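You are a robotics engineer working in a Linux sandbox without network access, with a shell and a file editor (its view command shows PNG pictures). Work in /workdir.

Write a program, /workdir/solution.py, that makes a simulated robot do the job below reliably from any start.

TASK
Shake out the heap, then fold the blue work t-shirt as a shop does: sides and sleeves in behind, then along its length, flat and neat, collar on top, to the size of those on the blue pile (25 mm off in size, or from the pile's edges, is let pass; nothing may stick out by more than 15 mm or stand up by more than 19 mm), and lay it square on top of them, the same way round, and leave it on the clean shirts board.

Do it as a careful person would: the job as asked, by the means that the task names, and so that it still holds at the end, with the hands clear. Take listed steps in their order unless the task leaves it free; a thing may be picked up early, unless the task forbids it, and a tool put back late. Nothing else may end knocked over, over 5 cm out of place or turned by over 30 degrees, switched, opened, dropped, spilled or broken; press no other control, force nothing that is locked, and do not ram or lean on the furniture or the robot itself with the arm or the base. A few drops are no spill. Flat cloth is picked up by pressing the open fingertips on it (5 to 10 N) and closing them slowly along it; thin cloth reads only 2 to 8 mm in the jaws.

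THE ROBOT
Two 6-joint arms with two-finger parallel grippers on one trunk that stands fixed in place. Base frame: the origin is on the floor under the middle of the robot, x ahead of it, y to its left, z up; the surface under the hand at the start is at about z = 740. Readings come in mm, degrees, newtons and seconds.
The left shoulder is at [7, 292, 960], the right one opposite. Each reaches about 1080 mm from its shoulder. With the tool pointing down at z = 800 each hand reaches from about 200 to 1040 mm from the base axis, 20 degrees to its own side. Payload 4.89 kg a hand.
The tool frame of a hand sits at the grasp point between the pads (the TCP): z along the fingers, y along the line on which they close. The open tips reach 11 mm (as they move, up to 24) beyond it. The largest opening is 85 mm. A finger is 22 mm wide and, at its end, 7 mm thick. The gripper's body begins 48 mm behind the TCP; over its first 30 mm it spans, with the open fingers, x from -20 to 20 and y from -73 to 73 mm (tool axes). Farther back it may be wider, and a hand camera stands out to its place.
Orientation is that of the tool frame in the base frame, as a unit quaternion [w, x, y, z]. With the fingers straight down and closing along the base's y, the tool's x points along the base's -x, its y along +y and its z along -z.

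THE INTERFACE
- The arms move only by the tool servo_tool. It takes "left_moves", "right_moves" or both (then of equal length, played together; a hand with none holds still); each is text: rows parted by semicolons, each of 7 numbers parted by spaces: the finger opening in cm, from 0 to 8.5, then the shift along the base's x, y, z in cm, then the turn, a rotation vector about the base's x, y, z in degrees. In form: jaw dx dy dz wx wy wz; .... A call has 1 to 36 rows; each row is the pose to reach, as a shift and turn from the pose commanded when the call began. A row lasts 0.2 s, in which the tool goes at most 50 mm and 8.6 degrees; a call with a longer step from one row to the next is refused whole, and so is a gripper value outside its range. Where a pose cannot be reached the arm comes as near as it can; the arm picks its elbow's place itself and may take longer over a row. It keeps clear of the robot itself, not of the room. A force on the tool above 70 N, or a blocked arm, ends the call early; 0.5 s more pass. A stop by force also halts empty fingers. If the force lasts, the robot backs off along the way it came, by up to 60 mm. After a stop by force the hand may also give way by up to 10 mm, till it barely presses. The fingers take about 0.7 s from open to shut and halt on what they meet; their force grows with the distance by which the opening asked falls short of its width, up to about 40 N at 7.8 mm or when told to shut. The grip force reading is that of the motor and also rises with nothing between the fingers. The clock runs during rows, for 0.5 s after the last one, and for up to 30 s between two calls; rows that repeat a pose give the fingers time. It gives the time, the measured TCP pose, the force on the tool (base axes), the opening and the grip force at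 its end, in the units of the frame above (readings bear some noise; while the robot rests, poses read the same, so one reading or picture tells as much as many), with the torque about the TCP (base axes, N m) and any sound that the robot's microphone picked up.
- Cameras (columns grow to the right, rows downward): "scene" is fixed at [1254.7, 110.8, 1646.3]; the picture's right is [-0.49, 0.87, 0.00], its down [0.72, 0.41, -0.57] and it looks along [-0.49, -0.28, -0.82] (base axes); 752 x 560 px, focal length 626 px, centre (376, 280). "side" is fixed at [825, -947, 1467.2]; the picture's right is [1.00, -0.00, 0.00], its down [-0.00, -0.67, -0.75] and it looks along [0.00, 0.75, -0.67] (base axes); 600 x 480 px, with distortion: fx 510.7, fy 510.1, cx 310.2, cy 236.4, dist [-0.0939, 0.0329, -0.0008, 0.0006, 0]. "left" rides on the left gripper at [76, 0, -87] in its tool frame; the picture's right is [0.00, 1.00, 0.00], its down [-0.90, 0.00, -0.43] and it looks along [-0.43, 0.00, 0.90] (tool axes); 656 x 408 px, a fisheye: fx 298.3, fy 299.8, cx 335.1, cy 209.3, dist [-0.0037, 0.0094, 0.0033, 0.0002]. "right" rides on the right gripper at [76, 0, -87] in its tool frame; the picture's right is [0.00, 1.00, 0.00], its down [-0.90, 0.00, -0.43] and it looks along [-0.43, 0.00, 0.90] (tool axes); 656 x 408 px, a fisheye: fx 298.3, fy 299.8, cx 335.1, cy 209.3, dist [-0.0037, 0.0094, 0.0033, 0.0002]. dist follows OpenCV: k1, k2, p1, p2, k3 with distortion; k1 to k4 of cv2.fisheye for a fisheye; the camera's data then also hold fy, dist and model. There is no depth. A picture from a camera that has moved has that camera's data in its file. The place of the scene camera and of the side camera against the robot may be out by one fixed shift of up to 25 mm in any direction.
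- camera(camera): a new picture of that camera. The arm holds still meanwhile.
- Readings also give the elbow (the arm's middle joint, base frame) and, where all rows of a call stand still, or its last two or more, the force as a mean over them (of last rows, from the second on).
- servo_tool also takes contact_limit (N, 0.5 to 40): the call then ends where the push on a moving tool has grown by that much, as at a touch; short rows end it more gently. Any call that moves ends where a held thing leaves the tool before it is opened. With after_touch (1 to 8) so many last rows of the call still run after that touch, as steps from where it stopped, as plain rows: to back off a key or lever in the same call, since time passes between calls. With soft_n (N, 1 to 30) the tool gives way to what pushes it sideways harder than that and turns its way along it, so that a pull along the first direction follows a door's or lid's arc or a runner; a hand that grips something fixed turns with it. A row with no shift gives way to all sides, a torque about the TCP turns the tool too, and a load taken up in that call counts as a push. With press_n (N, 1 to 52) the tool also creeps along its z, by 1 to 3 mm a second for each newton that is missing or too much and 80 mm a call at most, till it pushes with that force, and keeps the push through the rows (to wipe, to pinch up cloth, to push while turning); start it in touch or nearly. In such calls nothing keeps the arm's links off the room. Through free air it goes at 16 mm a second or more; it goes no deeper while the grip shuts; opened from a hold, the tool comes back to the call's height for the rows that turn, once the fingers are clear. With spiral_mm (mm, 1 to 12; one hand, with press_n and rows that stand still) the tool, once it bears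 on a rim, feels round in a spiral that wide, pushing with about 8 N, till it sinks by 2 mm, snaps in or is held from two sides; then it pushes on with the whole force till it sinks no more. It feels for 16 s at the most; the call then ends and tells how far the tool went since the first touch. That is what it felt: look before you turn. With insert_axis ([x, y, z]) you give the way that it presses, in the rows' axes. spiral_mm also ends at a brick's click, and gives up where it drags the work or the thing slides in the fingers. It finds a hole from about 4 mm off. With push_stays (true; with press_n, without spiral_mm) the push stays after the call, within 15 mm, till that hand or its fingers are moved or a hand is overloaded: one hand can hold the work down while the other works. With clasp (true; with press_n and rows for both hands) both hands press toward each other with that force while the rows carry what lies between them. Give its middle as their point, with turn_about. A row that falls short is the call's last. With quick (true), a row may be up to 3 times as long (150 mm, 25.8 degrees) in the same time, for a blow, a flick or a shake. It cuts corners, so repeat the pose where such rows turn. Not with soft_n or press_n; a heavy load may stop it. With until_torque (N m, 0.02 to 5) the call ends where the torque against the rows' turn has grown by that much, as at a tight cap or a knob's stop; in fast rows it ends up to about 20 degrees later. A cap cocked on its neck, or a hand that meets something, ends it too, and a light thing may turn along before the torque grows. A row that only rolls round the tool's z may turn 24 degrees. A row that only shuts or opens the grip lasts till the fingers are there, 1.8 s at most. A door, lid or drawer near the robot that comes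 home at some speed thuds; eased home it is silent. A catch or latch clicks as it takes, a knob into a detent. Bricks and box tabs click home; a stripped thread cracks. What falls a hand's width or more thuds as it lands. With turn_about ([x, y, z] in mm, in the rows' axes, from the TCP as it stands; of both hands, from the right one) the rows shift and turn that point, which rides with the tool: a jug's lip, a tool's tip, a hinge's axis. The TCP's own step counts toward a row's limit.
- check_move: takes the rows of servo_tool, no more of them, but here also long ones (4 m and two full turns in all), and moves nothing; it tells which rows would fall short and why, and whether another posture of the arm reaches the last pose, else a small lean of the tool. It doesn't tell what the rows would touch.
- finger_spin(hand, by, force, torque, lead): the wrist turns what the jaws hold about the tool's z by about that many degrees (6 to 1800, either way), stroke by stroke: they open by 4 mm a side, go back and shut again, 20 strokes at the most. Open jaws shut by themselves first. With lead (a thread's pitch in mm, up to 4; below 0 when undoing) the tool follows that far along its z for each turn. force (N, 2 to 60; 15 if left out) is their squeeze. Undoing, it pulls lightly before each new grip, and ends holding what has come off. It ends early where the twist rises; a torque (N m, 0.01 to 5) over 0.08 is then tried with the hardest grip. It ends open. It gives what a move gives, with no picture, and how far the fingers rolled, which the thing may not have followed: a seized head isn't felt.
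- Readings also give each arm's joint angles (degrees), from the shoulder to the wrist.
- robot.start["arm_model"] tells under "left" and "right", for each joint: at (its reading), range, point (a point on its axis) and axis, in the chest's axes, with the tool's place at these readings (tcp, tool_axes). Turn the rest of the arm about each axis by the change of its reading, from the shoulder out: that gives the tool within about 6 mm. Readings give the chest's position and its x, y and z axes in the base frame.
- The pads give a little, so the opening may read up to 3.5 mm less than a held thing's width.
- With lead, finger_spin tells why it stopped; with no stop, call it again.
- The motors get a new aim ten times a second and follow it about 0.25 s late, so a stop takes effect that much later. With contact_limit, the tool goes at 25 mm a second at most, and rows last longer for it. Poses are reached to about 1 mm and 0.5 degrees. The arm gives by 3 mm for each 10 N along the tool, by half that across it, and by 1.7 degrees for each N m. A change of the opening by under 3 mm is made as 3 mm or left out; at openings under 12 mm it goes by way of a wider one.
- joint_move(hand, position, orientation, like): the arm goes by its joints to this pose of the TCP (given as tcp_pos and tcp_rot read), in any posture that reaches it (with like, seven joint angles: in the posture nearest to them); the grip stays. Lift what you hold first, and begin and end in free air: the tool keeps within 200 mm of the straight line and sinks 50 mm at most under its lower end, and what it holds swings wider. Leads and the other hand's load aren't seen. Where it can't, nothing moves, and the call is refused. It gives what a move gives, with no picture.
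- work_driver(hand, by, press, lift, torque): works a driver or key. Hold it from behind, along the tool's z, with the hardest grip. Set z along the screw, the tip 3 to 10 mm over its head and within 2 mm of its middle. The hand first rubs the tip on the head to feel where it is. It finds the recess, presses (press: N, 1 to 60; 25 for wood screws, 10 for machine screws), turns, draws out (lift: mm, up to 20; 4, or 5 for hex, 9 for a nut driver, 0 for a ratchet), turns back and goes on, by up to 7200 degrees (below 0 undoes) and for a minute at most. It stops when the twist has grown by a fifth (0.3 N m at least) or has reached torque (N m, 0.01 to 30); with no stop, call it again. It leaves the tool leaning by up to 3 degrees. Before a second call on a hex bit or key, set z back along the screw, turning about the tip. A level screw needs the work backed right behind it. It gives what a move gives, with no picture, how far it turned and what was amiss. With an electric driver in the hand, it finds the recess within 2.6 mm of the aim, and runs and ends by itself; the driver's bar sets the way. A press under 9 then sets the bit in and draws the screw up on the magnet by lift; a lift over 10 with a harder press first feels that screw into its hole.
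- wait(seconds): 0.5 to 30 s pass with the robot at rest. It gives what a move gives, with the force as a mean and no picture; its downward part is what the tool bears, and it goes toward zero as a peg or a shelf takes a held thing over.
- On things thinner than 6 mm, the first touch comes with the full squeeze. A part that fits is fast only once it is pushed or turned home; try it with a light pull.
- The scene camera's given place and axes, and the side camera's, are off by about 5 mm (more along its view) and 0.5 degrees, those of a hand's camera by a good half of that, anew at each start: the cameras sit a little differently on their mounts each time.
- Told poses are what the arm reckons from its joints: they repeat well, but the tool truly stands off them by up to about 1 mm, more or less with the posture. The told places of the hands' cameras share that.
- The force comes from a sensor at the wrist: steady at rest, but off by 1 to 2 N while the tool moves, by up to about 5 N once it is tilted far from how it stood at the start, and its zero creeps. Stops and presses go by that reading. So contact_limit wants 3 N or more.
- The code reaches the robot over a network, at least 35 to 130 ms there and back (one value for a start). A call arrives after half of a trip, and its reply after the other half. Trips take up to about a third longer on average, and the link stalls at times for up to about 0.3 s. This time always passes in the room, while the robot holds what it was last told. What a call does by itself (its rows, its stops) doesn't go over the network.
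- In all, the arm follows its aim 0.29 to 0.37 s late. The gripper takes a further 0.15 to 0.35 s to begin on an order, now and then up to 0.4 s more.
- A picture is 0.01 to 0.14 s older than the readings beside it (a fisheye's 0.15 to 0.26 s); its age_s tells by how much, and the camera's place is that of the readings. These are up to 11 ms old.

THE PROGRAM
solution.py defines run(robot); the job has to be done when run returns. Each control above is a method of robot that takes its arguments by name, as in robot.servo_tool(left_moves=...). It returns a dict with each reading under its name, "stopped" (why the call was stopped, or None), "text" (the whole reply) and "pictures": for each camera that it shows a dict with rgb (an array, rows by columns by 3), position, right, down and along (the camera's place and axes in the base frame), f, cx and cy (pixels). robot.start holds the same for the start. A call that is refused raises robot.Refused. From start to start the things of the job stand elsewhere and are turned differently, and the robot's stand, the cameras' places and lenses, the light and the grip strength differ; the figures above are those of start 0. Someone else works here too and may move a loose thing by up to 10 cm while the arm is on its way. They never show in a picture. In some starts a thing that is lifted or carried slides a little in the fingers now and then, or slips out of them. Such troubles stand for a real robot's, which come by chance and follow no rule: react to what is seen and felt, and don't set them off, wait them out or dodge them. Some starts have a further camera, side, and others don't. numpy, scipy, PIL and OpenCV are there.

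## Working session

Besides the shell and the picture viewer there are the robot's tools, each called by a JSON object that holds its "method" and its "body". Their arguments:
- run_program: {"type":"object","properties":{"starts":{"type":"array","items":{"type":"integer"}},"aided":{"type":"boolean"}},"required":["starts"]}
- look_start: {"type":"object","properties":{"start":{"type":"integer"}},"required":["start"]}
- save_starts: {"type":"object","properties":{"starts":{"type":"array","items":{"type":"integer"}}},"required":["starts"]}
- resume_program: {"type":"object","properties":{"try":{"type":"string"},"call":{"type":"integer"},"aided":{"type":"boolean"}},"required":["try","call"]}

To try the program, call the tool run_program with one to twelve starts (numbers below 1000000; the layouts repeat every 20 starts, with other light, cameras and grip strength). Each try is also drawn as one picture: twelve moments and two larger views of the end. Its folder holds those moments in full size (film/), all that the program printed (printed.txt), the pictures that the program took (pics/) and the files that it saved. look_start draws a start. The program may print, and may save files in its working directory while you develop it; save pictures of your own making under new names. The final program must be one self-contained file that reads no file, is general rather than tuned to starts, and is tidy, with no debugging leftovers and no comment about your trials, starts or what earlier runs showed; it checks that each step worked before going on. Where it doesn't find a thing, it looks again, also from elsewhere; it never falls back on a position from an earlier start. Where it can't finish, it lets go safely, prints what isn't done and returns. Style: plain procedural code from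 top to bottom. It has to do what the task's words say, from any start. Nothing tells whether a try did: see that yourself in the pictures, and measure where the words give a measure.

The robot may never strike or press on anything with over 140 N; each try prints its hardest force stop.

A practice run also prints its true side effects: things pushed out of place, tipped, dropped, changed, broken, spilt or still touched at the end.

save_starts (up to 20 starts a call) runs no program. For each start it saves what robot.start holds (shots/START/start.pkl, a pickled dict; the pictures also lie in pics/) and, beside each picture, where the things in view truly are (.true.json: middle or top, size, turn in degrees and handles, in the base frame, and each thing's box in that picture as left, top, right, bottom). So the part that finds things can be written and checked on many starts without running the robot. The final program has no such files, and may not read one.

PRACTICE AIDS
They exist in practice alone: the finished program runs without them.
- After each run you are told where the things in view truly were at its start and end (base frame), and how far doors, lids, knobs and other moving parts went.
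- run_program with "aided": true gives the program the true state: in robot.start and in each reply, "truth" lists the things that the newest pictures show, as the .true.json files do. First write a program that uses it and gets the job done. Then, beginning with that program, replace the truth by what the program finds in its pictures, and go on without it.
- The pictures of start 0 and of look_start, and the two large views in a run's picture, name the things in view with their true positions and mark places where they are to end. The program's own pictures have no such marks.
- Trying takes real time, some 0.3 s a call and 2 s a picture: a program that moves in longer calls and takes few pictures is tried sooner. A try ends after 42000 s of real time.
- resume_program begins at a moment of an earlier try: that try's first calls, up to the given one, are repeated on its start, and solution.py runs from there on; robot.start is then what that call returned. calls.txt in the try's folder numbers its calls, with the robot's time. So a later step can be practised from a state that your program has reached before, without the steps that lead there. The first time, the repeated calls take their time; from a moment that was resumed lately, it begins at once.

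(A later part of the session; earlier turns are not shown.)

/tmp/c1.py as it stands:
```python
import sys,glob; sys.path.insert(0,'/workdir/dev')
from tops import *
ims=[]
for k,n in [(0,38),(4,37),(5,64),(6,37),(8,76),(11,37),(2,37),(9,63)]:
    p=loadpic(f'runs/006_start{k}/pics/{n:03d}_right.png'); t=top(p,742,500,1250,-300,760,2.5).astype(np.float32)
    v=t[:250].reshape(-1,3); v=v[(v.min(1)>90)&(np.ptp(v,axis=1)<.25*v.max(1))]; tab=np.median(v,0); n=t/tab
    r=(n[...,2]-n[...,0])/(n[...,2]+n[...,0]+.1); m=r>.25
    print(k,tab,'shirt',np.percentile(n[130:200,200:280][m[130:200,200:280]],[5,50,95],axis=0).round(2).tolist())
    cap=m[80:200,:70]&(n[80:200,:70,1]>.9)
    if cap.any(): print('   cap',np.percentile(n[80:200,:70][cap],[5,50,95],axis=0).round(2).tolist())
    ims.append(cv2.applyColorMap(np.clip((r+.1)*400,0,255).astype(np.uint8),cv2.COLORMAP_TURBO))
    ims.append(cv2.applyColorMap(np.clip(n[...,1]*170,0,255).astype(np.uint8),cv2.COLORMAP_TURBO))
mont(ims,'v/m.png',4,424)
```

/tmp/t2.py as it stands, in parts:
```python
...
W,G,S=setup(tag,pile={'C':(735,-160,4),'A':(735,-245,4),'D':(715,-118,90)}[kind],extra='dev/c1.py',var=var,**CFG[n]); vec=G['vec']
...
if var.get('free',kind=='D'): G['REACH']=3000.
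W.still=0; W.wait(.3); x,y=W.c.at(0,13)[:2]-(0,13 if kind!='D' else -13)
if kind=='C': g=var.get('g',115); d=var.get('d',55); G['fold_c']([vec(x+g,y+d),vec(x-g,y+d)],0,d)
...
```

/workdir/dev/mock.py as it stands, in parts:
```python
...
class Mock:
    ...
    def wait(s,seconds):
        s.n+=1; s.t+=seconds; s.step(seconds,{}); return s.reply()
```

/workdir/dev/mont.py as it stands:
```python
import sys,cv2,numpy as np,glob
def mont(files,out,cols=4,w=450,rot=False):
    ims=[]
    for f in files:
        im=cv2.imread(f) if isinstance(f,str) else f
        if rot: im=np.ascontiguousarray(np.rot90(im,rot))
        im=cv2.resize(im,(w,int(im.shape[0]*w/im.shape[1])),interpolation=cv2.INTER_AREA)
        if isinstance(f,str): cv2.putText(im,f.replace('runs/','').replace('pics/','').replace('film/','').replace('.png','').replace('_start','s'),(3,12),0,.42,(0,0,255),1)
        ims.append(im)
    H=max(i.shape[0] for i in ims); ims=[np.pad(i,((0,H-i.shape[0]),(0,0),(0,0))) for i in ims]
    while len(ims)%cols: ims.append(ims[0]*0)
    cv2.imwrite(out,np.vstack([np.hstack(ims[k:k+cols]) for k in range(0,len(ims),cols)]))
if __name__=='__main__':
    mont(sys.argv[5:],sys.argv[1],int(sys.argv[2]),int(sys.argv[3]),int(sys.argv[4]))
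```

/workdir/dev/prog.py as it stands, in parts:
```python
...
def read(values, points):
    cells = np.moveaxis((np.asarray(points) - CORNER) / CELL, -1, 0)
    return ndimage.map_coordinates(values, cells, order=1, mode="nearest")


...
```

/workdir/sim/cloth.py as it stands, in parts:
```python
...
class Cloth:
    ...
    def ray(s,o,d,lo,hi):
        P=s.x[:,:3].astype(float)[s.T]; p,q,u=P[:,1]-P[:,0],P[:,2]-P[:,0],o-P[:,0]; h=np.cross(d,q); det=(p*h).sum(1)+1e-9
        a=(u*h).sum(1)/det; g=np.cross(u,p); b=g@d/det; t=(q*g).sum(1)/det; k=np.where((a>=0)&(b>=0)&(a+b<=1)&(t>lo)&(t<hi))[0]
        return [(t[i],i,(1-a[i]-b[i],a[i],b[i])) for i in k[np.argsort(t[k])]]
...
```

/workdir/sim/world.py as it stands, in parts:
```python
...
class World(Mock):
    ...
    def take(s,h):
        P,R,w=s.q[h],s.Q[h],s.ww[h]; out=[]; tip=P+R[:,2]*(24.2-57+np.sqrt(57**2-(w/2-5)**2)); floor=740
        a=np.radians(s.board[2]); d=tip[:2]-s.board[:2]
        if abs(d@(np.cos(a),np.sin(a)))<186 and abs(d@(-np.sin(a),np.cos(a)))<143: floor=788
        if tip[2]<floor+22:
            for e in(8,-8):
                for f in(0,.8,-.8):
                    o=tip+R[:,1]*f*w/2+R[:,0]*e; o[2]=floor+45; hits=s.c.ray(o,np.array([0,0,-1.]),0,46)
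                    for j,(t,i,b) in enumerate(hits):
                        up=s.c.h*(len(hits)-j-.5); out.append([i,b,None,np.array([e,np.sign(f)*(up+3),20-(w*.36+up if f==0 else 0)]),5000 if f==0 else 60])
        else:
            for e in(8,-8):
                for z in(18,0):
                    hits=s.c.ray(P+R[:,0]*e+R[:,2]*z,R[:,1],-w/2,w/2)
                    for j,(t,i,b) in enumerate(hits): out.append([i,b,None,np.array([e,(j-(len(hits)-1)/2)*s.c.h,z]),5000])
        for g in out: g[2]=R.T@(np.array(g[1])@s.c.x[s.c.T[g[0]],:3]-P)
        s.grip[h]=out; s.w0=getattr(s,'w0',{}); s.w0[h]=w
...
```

View /workdir/v/a.png

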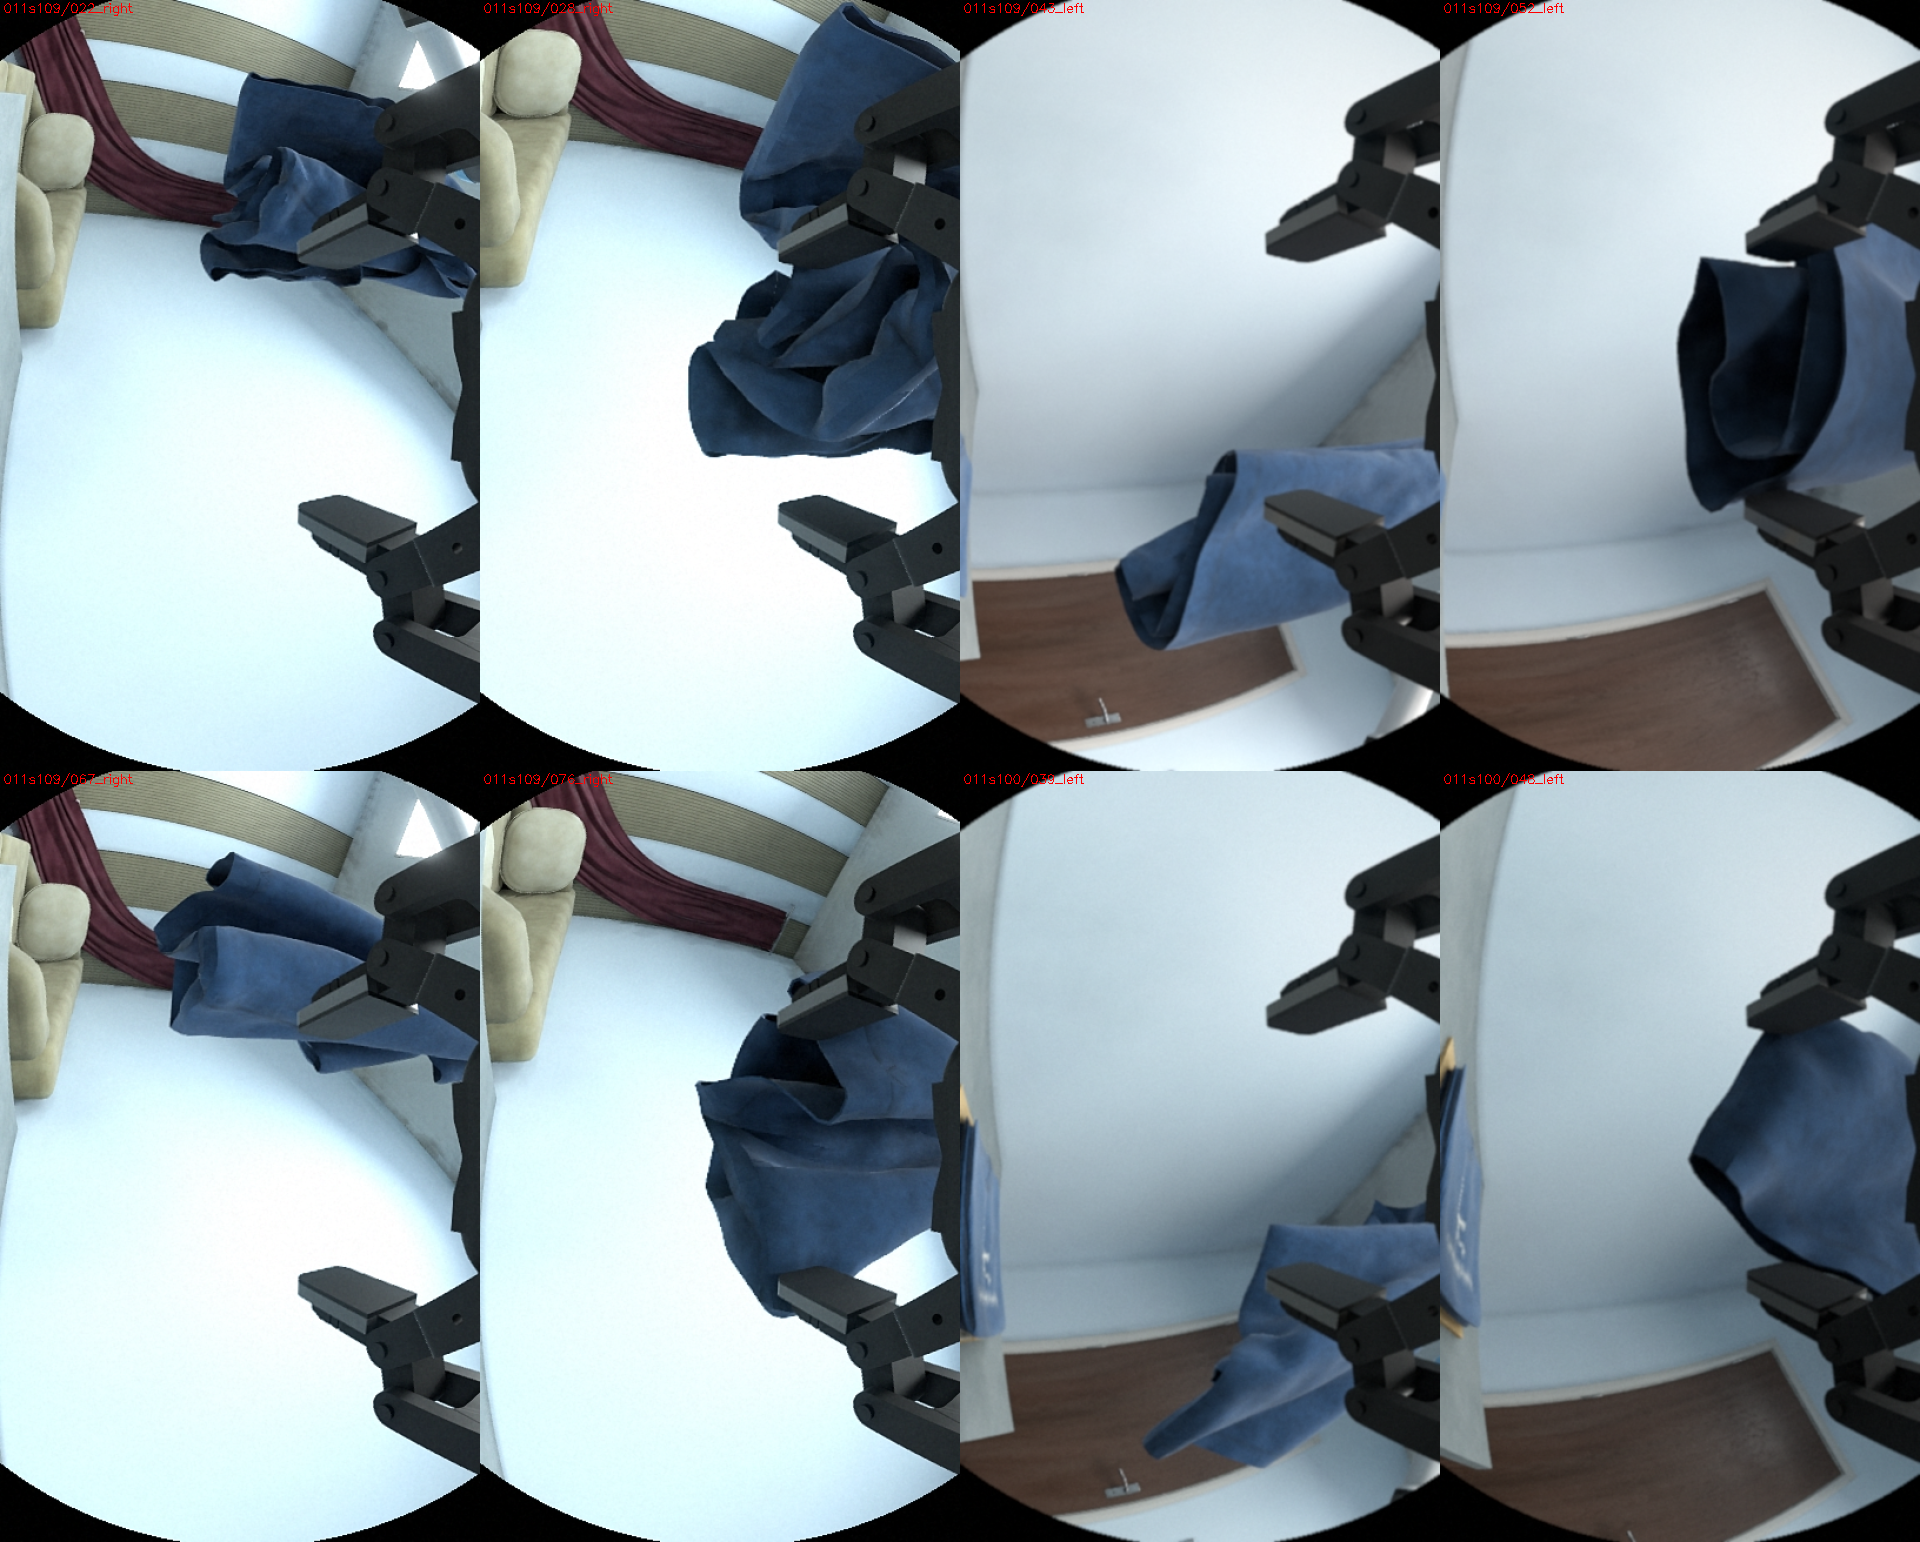

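```bash
cd /workdir; python3 - <<'EOF'
import cv2,numpy as np,sys
sys.path.insert(0,'/workdir/dev'); from mont import mont
def e(n,box=None,s=3):
    im=cv2.imread('/workdir/runs/'+n+'.png')
    if box: im=im[box[1]:box[3],box[0]:box[2]]
    im=np.clip((im/255.)**.65*330-30,0,255).astype(np.uint8)
    return cv2.resize(im,None,fx=s,fy=s,interpolation=cv2.INTER_CUBIC)
P='011_start100/pics/'
mont([e(P+'103_left',(150,120,520,408)),e(P+'104_right',(150,120,520,408)),e(P+'106_scene',(330,60,752,400)),e(P+'109_scene',(300,130,680,460)),e(P+'110_side',(20,80,340,360)),e(P+'107_side',(280,220,600,480))],'/workdir/v/a.png',3,620)
EOF
grep -h "pinch>work_jaws" runs/011_start*/log.txt | sed -E 's/F\[[^]]*\]//g; s/\{.*\}//; s/ +/ /g' | cut -c1-150
```

```text
 49 [ 3551s t=87.4] shake_out>pinch>work_jaws l:[997,593,46,-90,9,1] w3.5 g11 r:[646,205,2,44,0,0] w3.5 g40
 60 [ 4662s t=113.0] fold_sides>pinch>work_jaws l:[836,556,3,-107,0,0] w3.8 g40 r:[748,-18,2,90,0,0] w2.4 g38
 81 [ 5915s t=161.8] fold_onto_pile>pinch>work_jaws l:[852,305,5,-3,-8,0] w3.1 g37 r:[721,312,9,-3,30,-1] w5.9 g5
 49 [ 3671s t=85.2] shake_out>pinch>work_jaws l:[995,591,45,-90,8,1] w3.2 g45 r:[634,220,2,42,0,0] w4.7 g6
 60 [ 4911s t=113.2] fold_sides>pinch>work_jaws l:[892,547,4,-109,0,0] w4.7 g7 r:[748,-2,2,88,0,0] w2.2 g45
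 82 [ 6113s t=161.5] grab_heap>pinch>work_jaws l:[762,262,6,-13,0,0] w7.2 g4 r:[610,-380,440,0,20,0] w85.3 g0
 49 [ 3839s t=86.8] shake_out>pinch>work_jaws l:[997,597,46,-90,9,2] w3.6 g23 r:[636,216,2,45,1,0] w3.6 g23
 60 [ 5270s t=117.3] spread_face_up>pinch>work_jaws l:[803,513,3,-90,0,0] w6.5 g4 r:[686,7,3,90,0,0] w5.8 g4
 83 [ 6141s t=165.4] grab_heap>pinch>work_jaws l:[804,258,3,-13,0,0] w3.6 g23 r:[613,-379,440,0,20,0] w85.3 g0
 49 [ 3739s t=89.4] shake_out>pinch>work_jaws l:[997,601,45,-90,9,2] w4.8 g4 r:[635,219,2,45,0,0] w6.3 g3
 60 [ 5005s t=118.7] fold_sides>pinch>work_jaws l:[813,570,3,-104,0,0] w2.2 g18 r:[734,-10,2,91,0,0] w6.3 g2
 49 [ 3792s t=86.2] shake_out>pinch>work_jaws l:[1000,601,45,-90,10,2] w2.8 g26 r:[658,236,4,42,0,0] w6.9 g4
 72 [ 5018s t=136.0] grab_heap>pinch>work_jaws l:[851,189,3,-16,0,0] w8.0 g4 r:[615,-380,440,0,20,0] w84.8 g0
 90 [ 5718s t=182.5] grab_heap>pinch>work_jaws l:[847,197,3,-16,0,0] w8.0 g4 r:[615,-380,440,0,20,0] w84.8 g0
 49 [ 4077s t=95.2] shake_out>pinch>work_jaws l:[998,591,46,-90,9,2] w5.6 g4 r:[632,208,3,43,0,0] w6.4 g4
 60 [ 5082s t=119.5] fold_sides>pinch>work_jaws l:[827,549,3,-109,0,0] w3.5 g34 r:[748,-27,3,91,0,0] w1.9 g35
 49 [ 3290s t=81.8] shake_out>pinch>work_jaws l:[989,610,47,-90,8,2] w3.2 g32 r:[673,266,3,48,1,1] w4.1 g20
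 73 [ 5773s t=132.6] shake_out>pinch>work_jaws l:[990,607,45,-90,8,1] w2.4 g33 r:[623,238,4,43,0,0] w7.1 g4
 84 [ 6840s t=157.2] spread_face_up>pinch>work_jaws l:[749,612,3,-90,0,0] w3.6 g33 r:[682,14,2,85,0,0] w3.2 g31
 95 [ 7787s t=183.6] fold_sides>pinch>work_jaws l:[755,632,3,-95,0,0] w3.2 g33 r:[719,10,3,88,0,0] w3.2 g33
 49 [ 3806s t=84.1] shake_out>pinch>work_jaws l:[995,591,46,-90,9,1] w4.0 g35 r:[642,221,3,41,0,0] w7.3 g4
 60 [ 4926s t=107.9] spread_face_up>pinch>work_jaws l:[810,502,3,-90,0,0] w2.9 g35 r:[689,2,2,90,0,0] w2.0 g35
 71 [ 5905s t=136.7] spread_face_up>pinch>work_jaws l:[656,526,2,-90,0,0] w7.3 g5 r:[686,-5,3,98,0,0] w7.3 g4
 82 [ 6948s t=164.4] fold_sides>pinch>work_jaws l:[784,544,2,-106,0,0] w6.4 g4 r:[728,-10,3,93,1,0] w6.4 g4
103 [ 7998s t=211.9] fold_onto_pile>pinch>work_jaws l:[876,287,4,-6,-8,1] w6.8 g4 r:[742,303,7,-6,35,-3] w6.8 g4
130 [ 8719s t=213.7] shake_out>pinch>work_jaws l:[997,561,46,-90,8,1] w3.6 g34 r:[800,121,4,36,1,0] w5.6 g4
```

View /workdir/v/a.png

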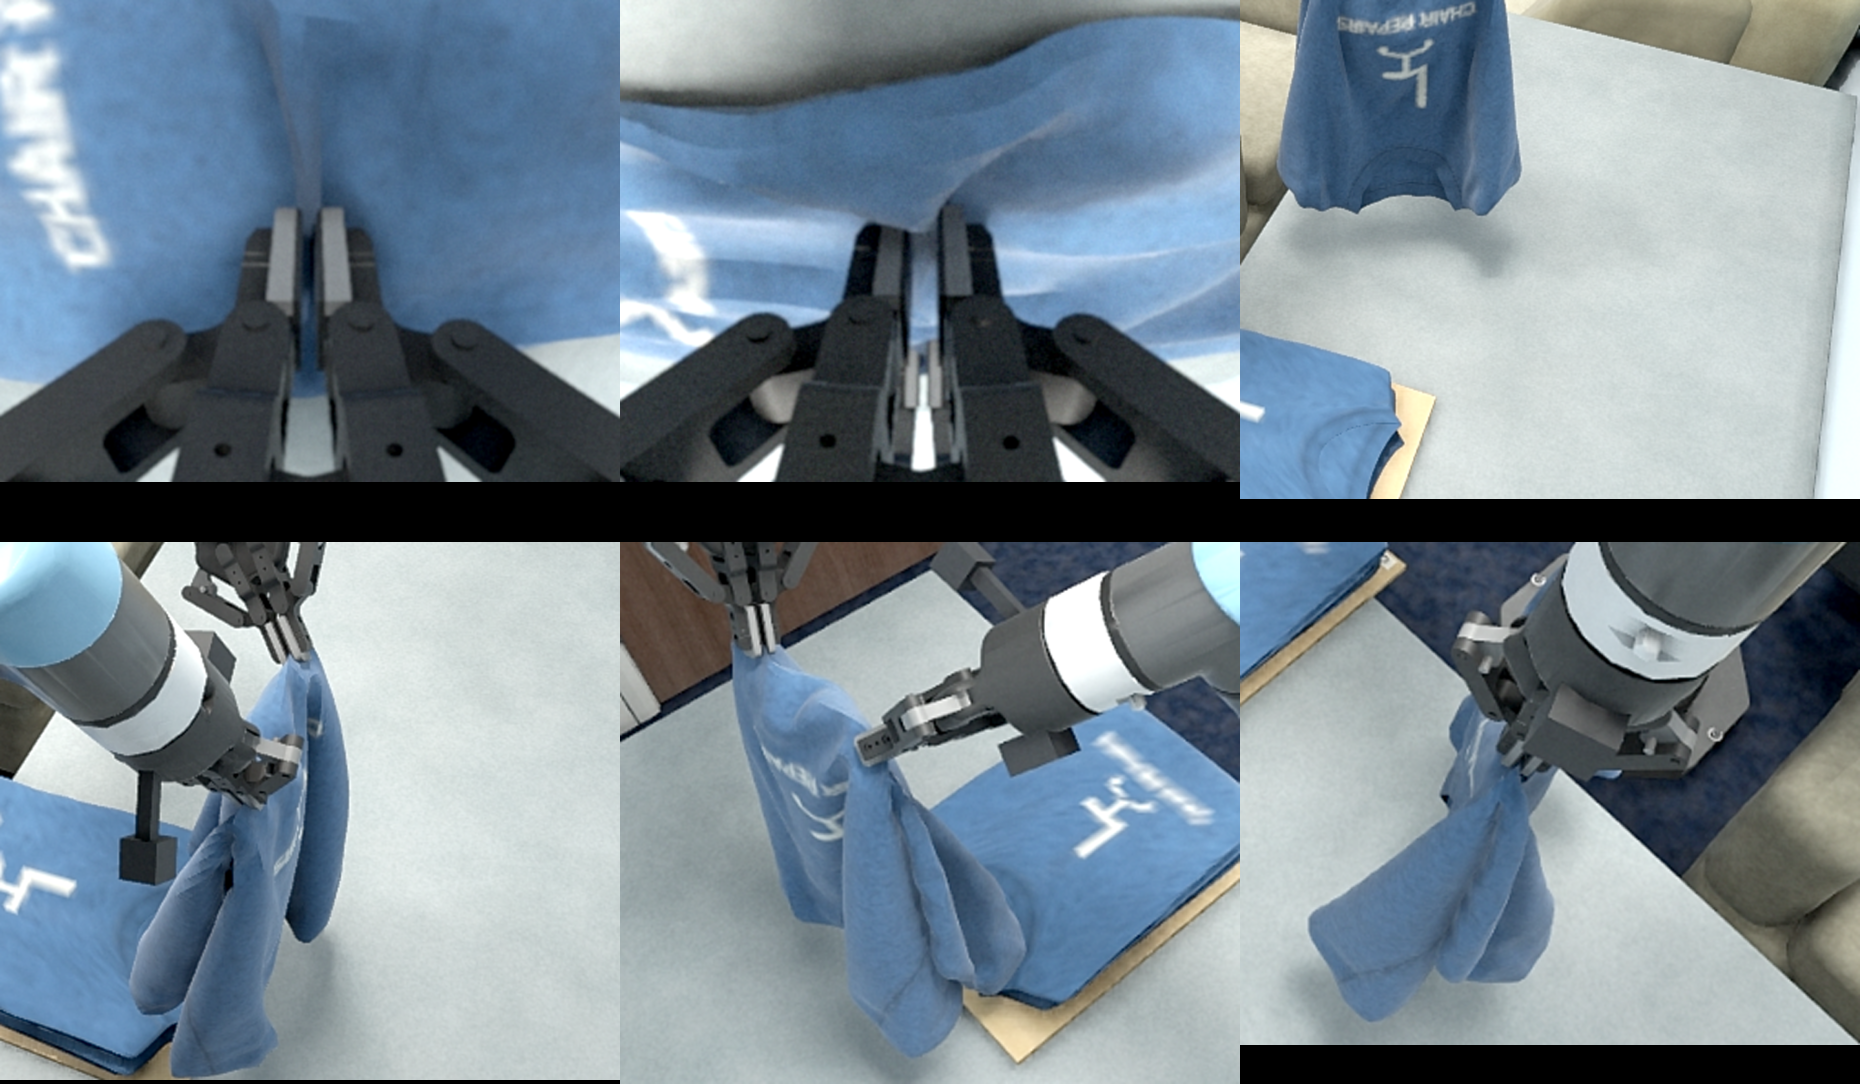

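```bash
cd /workdir; python3 - <<'EOF'
import re
s=open('sim/world.py').read()
s=s.replace("hits=s.c.ray(o,np.array([0,0,-1.]),0,46)\n","hits=s.c.ray(o,np.array([0,0,-1.]),0,46)[:getattr(s,'catch',9)]\n")
open('sim/world.py','w').write(s)
s=open('/tmp/t2.py').read()
s=s.replace("W.still=0; W.wait(.3)","W.catch=var.get('catch',9); W.still=0; W.wait(.3)")
open('/tmp/t2.py','w').write(s)
EOF
r(){ python3 /tmp/t2.py "$@" 2>&1 | grep -v WARN| tail -3; }
(r a3 A "dict(inset=58,catch=1)"; r a5 A "dict(inset=15,catch=9)"; r d2 D "dict(inset=40,catch=1)") & (r a4 A "dict(inset=25,catch=1)"; r a6 A "dict(inset=58)"; r d3 D "dict(inset=20,catch=1)"); wait; python3 dev/mont.py v/a.png 3 640 0 /tmp/w/{a3,a4,a5,a6,d2,d3}_end.png
```

```text
a4 {'inset': 25, 'catch': 1} 51s along -180.0 194.0 across -226.0 203.0 [[146, -160], [200, -198], [190, -192], [184, -174], [154, -148]] top 25 median 4 mean z 784.7
a3 {'inset': 58, 'catch': 1} 55s along -182.0 192.0 across -176.0 225.0 [[152, -132], [200, -168], [180, -156], [148, -136], [110, -112]] top 52 median 12 mean z 793.9
a6 {'inset': 58} 56s along -185.0 184.0 across -142.0 141.0 [[104, -138], [132, -142], [134, -138], [132, -138], [132, -128]] top 45 median 20 mean z 801.5
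a5 {'inset': 15, 'catch': 9} 56s along -190.0 187.0 across -165.0 173.0 [[146, -148], [166, -164], [162, -156], [150, -150], [142, -138]] top 41 median 11 mean z 798.3
d3 {'inset': 20, 'catch': 1} 36s along -179.0 194.0 across -159.0 149.0 [[142, -158], [134, -150], [132, -154], [134, -152], [134, -150]] top 42 median 11 mean z 797.0
d2 {'inset': 40, 'catch': 1} 37s along -178.0 194.0 across -170.0 152.0 [[146, -152], [136, -160], [130, -152], [132, -142], [120, -124]] top 43 median 13 mean z 797.7
```

View /workdir/v/a.png

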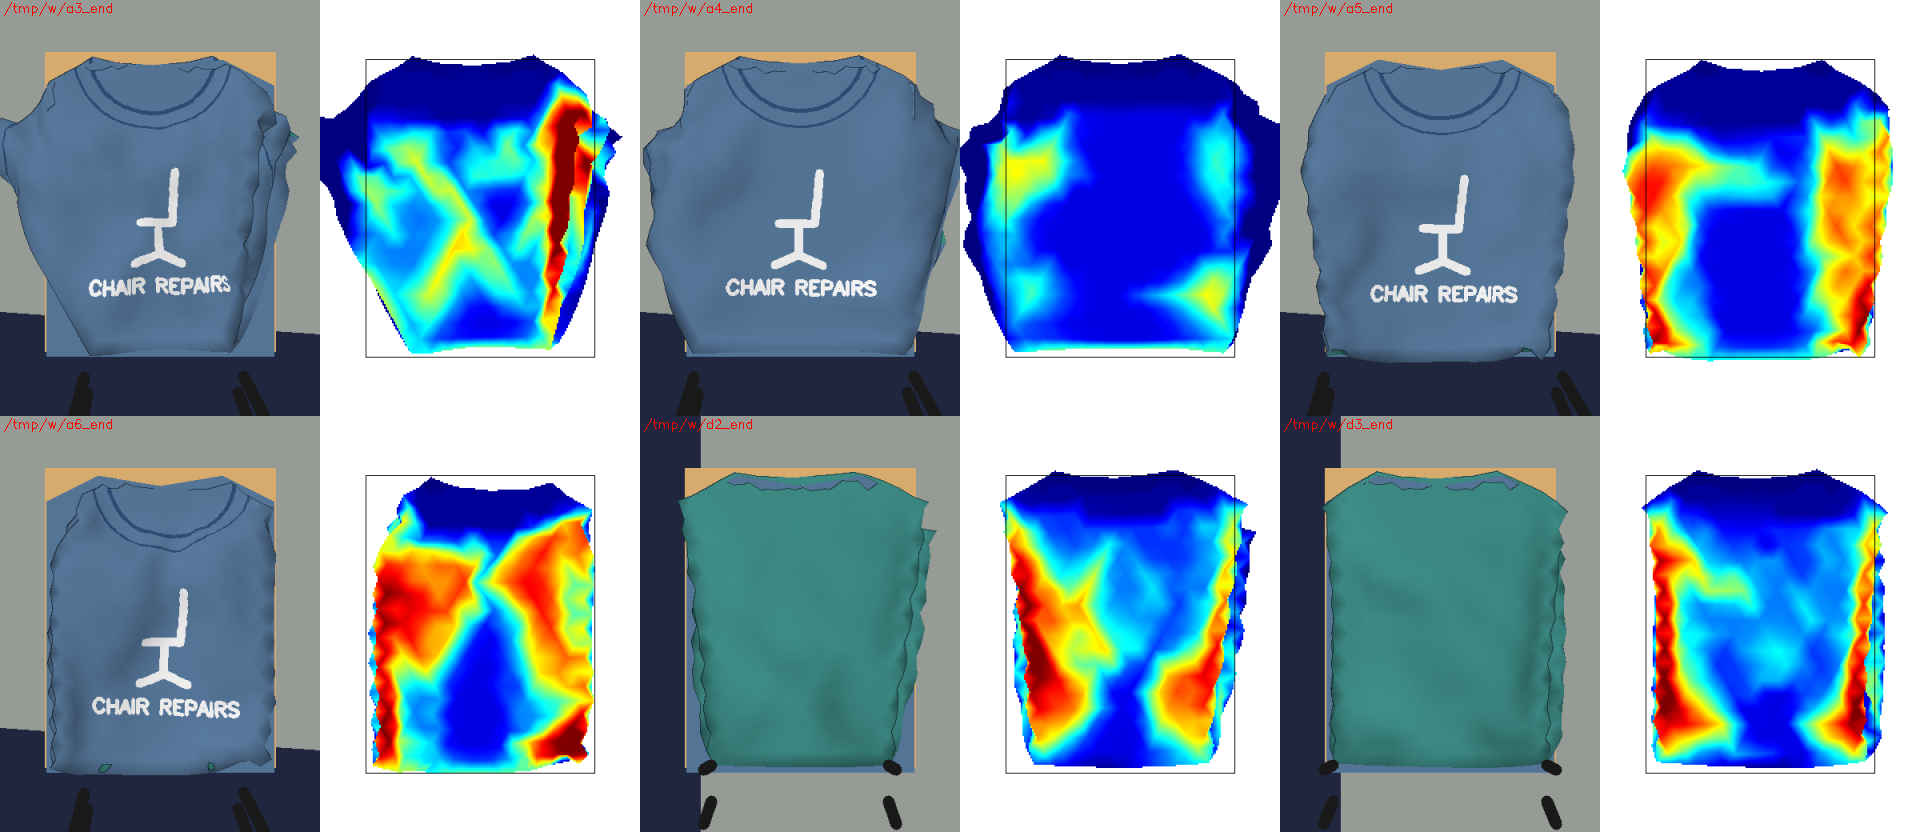

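```bash
cd /workdir; python3 - <<'EOF'
import cv2,numpy as np,sys,glob,re
sys.path.insert(0,'/workdir/dev'); from mont import mont
def e(n,box=None,s=2):
    im=cv2.imread(n)
    if box: im=im[box[1]:box[3],box[0]:box[2]]
    im=np.clip((im/255.)**.65*330-30,0,255).astype(np.uint8)
    im=cv2.resize(im,None,fx=s,fy=s,interpolation=cv2.INTER_CUBIC); cv2.putText(im,n[-32:],(5,30),0,1,(0,0,255),2); return im
L=[]
for s in (115,100,103,112,114,116):
    fs=sorted(glob.glob(f'/workdir/runs/011_start{s}/pics/*_s*.png')); print(s,[f.split('/')[-1][:-4] for f in fs])
P='/workdir/runs/011_start'
mont([e(P+'115/pics/121_scene.png'),e(P+'115/pics/122_side.png'),e(P+'100/pics/079_scene.png'),e(P+'100/pics/080_side.png')],'/workdir/v/a.png',2,900)
EOF
```

```text
115 ['000_scene', '000_side', '054_scene', '085_scene', '096_scene', '097_side', '109_scene', '110_side', '121_scene', '122_side', '129_scene', '130_side']
100 ['000_scene', '000_side', '054_scene', '066_scene', '067_side', '079_scene', '080_side', '087_scene', '088_side', '106_scene', '107_side', '109_scene', '110_side', '112_scene', '113_side', '118_scene', '119_side', '128_scene', '129_side']
103 ['000_scene', '000_side', '053_scene', '066_scene', '067_side', '079_scene', '080_side']
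112 ['000_scene', '000_side', '054_scene', '067_scene', '068_side', '080_scene', '081_side', '088_scene', '089_side']
114 ['000_scene', '000_side', '054_scene', '067_scene', '068_side', '080_scene', '081_side']
116 ['000_scene', '000_side', '053_scene', '066_scene', '067_side', '080_scene', '081_side', '093_scene', '094_side', '105_scene', '106_side', '113_scene', '114_side']
```

View /workdir/v/a.png

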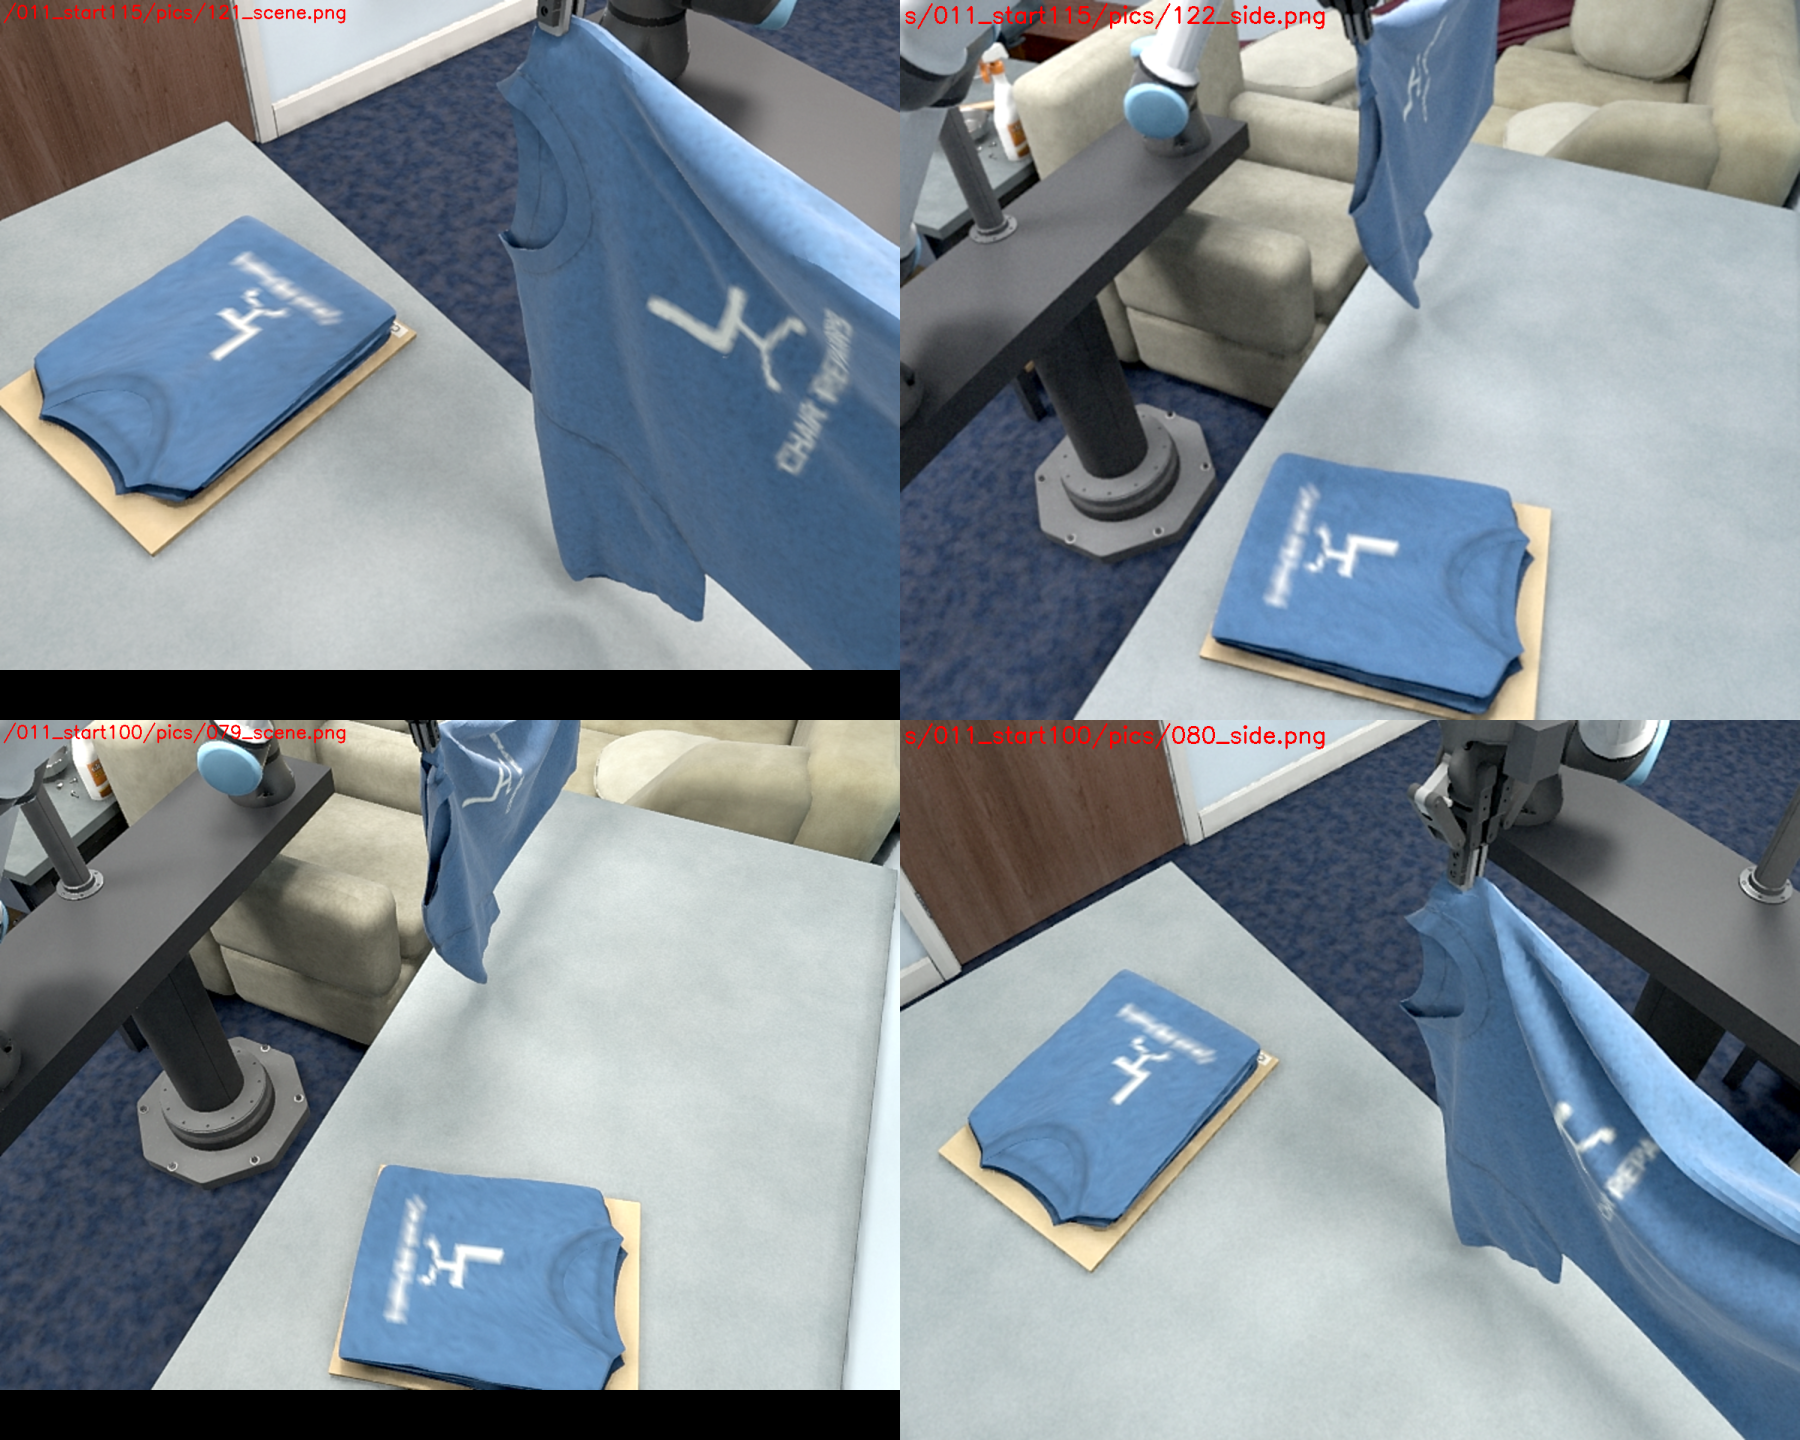

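```bash
cd /workdir; for f in runs/011_start*/log.txt; do grep -E "^ *[0-9]+ \[" $f | awk '{match($0,/\[ *[0-9]+s/); r=substr($0,RSTART+1,RLENGTH-2)+0; match($0,/t=[0-9.]+/); t=substr($0,RSTART+2,RLENGTH-2)+0; if ($0 ~ /pinch>work_jaws/) {s=$0; gsub(/.*work_jaws/,"",s); printf "%4.1fs %4ds %s\n", t-pt, r-pr, s}; pt=t; pr=r}' ; done | sed -E "s/\{'press_n': 7\}//" | cut -c1-260 | sort -n | head -40; grep -n -i "press" runs/00[2-7]*/printed.txt | head -8 | cut -c1-250
```

```text
 4.2s  241s   l:[997,597,46,-90,9,2] F[0.2,0.1,-0.3] w3.6 g23 r:[636,216,2,45,1,0] F[-0.1,-0.2,7.7] w3.6 g23
 4.6s  211s   l:[827,549,3,-109,0,0] F[0.4,0.8,5.4] w3.5 g34 r:[748,-27,3,91,0,0] F[-0.3,-1.5,7.5] w1.9 g35
 4.7s  267s   l:[989,610,47,-90,8,2] F[-0.2,-0.3,0.4] w3.2 g32 r:[673,266,3,48,1,1] F[0.4,-2.7,7.8] w4.1 g20
 4.9s  270s   l:[997,593,46,-90,9,1] F[-0.4,-0.8,-0.7] w3.5 g11 r:[646,205,2,44,0,0] F[-1.1,-1.0,7.1] w3.5 g40
 5.1s  274s   l:[804,258,3,-13,0,0] F[1.4,0.1,6.7] w3.6 g23 r:[613,-379,440,0,20,0] F[-0.2,0.2,0.5] w85.3 g0
 5.4s  262s   l:[810,502,3,-90,0,0] F[2.1,-0.2,7.3] w2.9 g35 r:[689,2,2,90,0,0] F[0.1,1.0,6.9] w2.0 g35
 5.8s  369s   l:[836,556,3,-107,0,0] F[0.7,0.1,7.1] w3.8 g40 r:[748,-18,2,90,0,0] F[0.5,0.8,6.6] w2.4 g38
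 6.2s  299s   l:[749,612,3,-90,0,0] F[0.0,1.3,7.8] w3.6 g33 r:[682,14,2,85,0,0] F[0.3,0.1,7.5] w3.2 g31
 6.4s  236s   l:[755,632,3,-95,0,0] F[0.3,0.9,7.7] w3.2 g33 r:[719,10,3,88,0,0] F[-0.3,-0.1,7.8] w3.2 g33
 8.4s  467s   l:[995,591,46,-90,9,1] F[0.0,-0.1,0.8] w4.0 g35 r:[642,221,3,41,0,0] F[0.8,0.3,6.9] w7.3 g4
 8.4s  484s   l:[1000,601,45,-90,10,2] F[-0.9,0.2,0.5] w2.8 g26 r:[658,236,4,42,0,0] F[0.4,-1.5,5.7] w6.9 g4
 9.1s  479s   l:[997,601,45,-90,9,2] F[-0.5,-0.1,0.0] w4.8 g4 r:[635,219,2,45,0,0] F[0.5,-0.6,6.2] w6.3 g3
 9.1s  536s   l:[852,305,5,-3,-8,0] F[0.9,-2.0,7.3] w3.1 g37 r:[721,312,9,-3,30,-1] F[-1.6,-0.1,7.1] w5.9 g5
 9.2s  427s   l:[784,544,2,-106,0,0] F[0.6,0.8,8.2] w6.4 g4 r:[728,-10,3,93,1,0] F[0.8,-0.5,6.9] w6.4 g4
 9.2s  535s   l:[762,262,6,-13,0,0] F[0.7,-0.7,6.9] w7.2 g4 r:[610,-380,440,0,20,0] F[0.2,-0.3,0.8] w85.3 g0
 9.3s  525s   l:[892,547,4,-109,0,0] F[-1.4,-0.5,6.8] w4.7 g7 r:[748,-2,2,88,0,0] F[1.2,0.9,7.0] w2.2 g45
 9.3s  553s   l:[998,591,46,-90,9,2] F[1.0,0.4,-0.7] w5.6 g4 r:[632,208,3,43,0,0] F[0.3,0.1,7.0] w6.4 g4
 9.4s  503s   l:[990,607,45,-90,8,1] F[0.4,0.1,-0.1] w2.4 g33 r:[623,238,4,43,0,0] F[2.3,-1.4,6.7] w7.1 g4
 9.4s  516s   l:[995,591,45,-90,8,1] F[-0.1,0.7,-0.5] w3.2 g45 r:[634,220,2,42,0,0] F[-0.2,0.2,7.1] w4.7 g6
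 9.5s  435s   l:[851,189,3,-16,0,0] F[-0.4,-0.8,6.8] w8.0 g4 r:[615,-380,440,0,20,0] F[-0.1,-0.3,-0.7] w84.8 g0
 9.6s  477s   l:[847,197,3,-16,0,0] F[-0.2,-0.1,7.7] w8.0 g4 r:[615,-380,440,0,20,0] F[0.5,-0.4,0.0] w84.8 g0
 9.7s  254s   l:[997,561,46,-90,8,1] F[0.0,0.0,-0.5] w3.6 g34 r:[800,121,4,36,1,0] F[-0.4,-0.1,7.8] w5.6 g4
 9.8s  357s   l:[876,287,4,-6,-8,1] F[-1.0,-0.1,7.2] w6.8 g4 r:[742,303,7,-6,35,-3] F[-0.2,0.1,9.3] w6.8 g4
10.0s  522s   l:[813,570,3,-104,0,0] F[0.4,0.5,6.4] w2.2 g18 r:[734,-10,2,91,0,0] F[-1.4,-0.5,6.1] w6.3 g2
10.1s  535s   l:[803,513,3,-90,0,0] F[0.7,0.9,6.7] w6.5 g4 r:[686,7,3,90,0,0] F[-0.3,-0.6,6.2] w5.8 g4
10.2s  469s   l:[656,526,2,-90,0,0] F[-0.9,-1.5,7.2] w7.3 g5 r:[686,-5,3,98,0,0] F[1.6,0.2,7.1] w7.3 g4
runs/006_start7/printed.txt:10:    jaws([w/10]*3+[w/10*.75,w/10*.5,w/10*.25,0,0,0],*targets,press_n=force)
```

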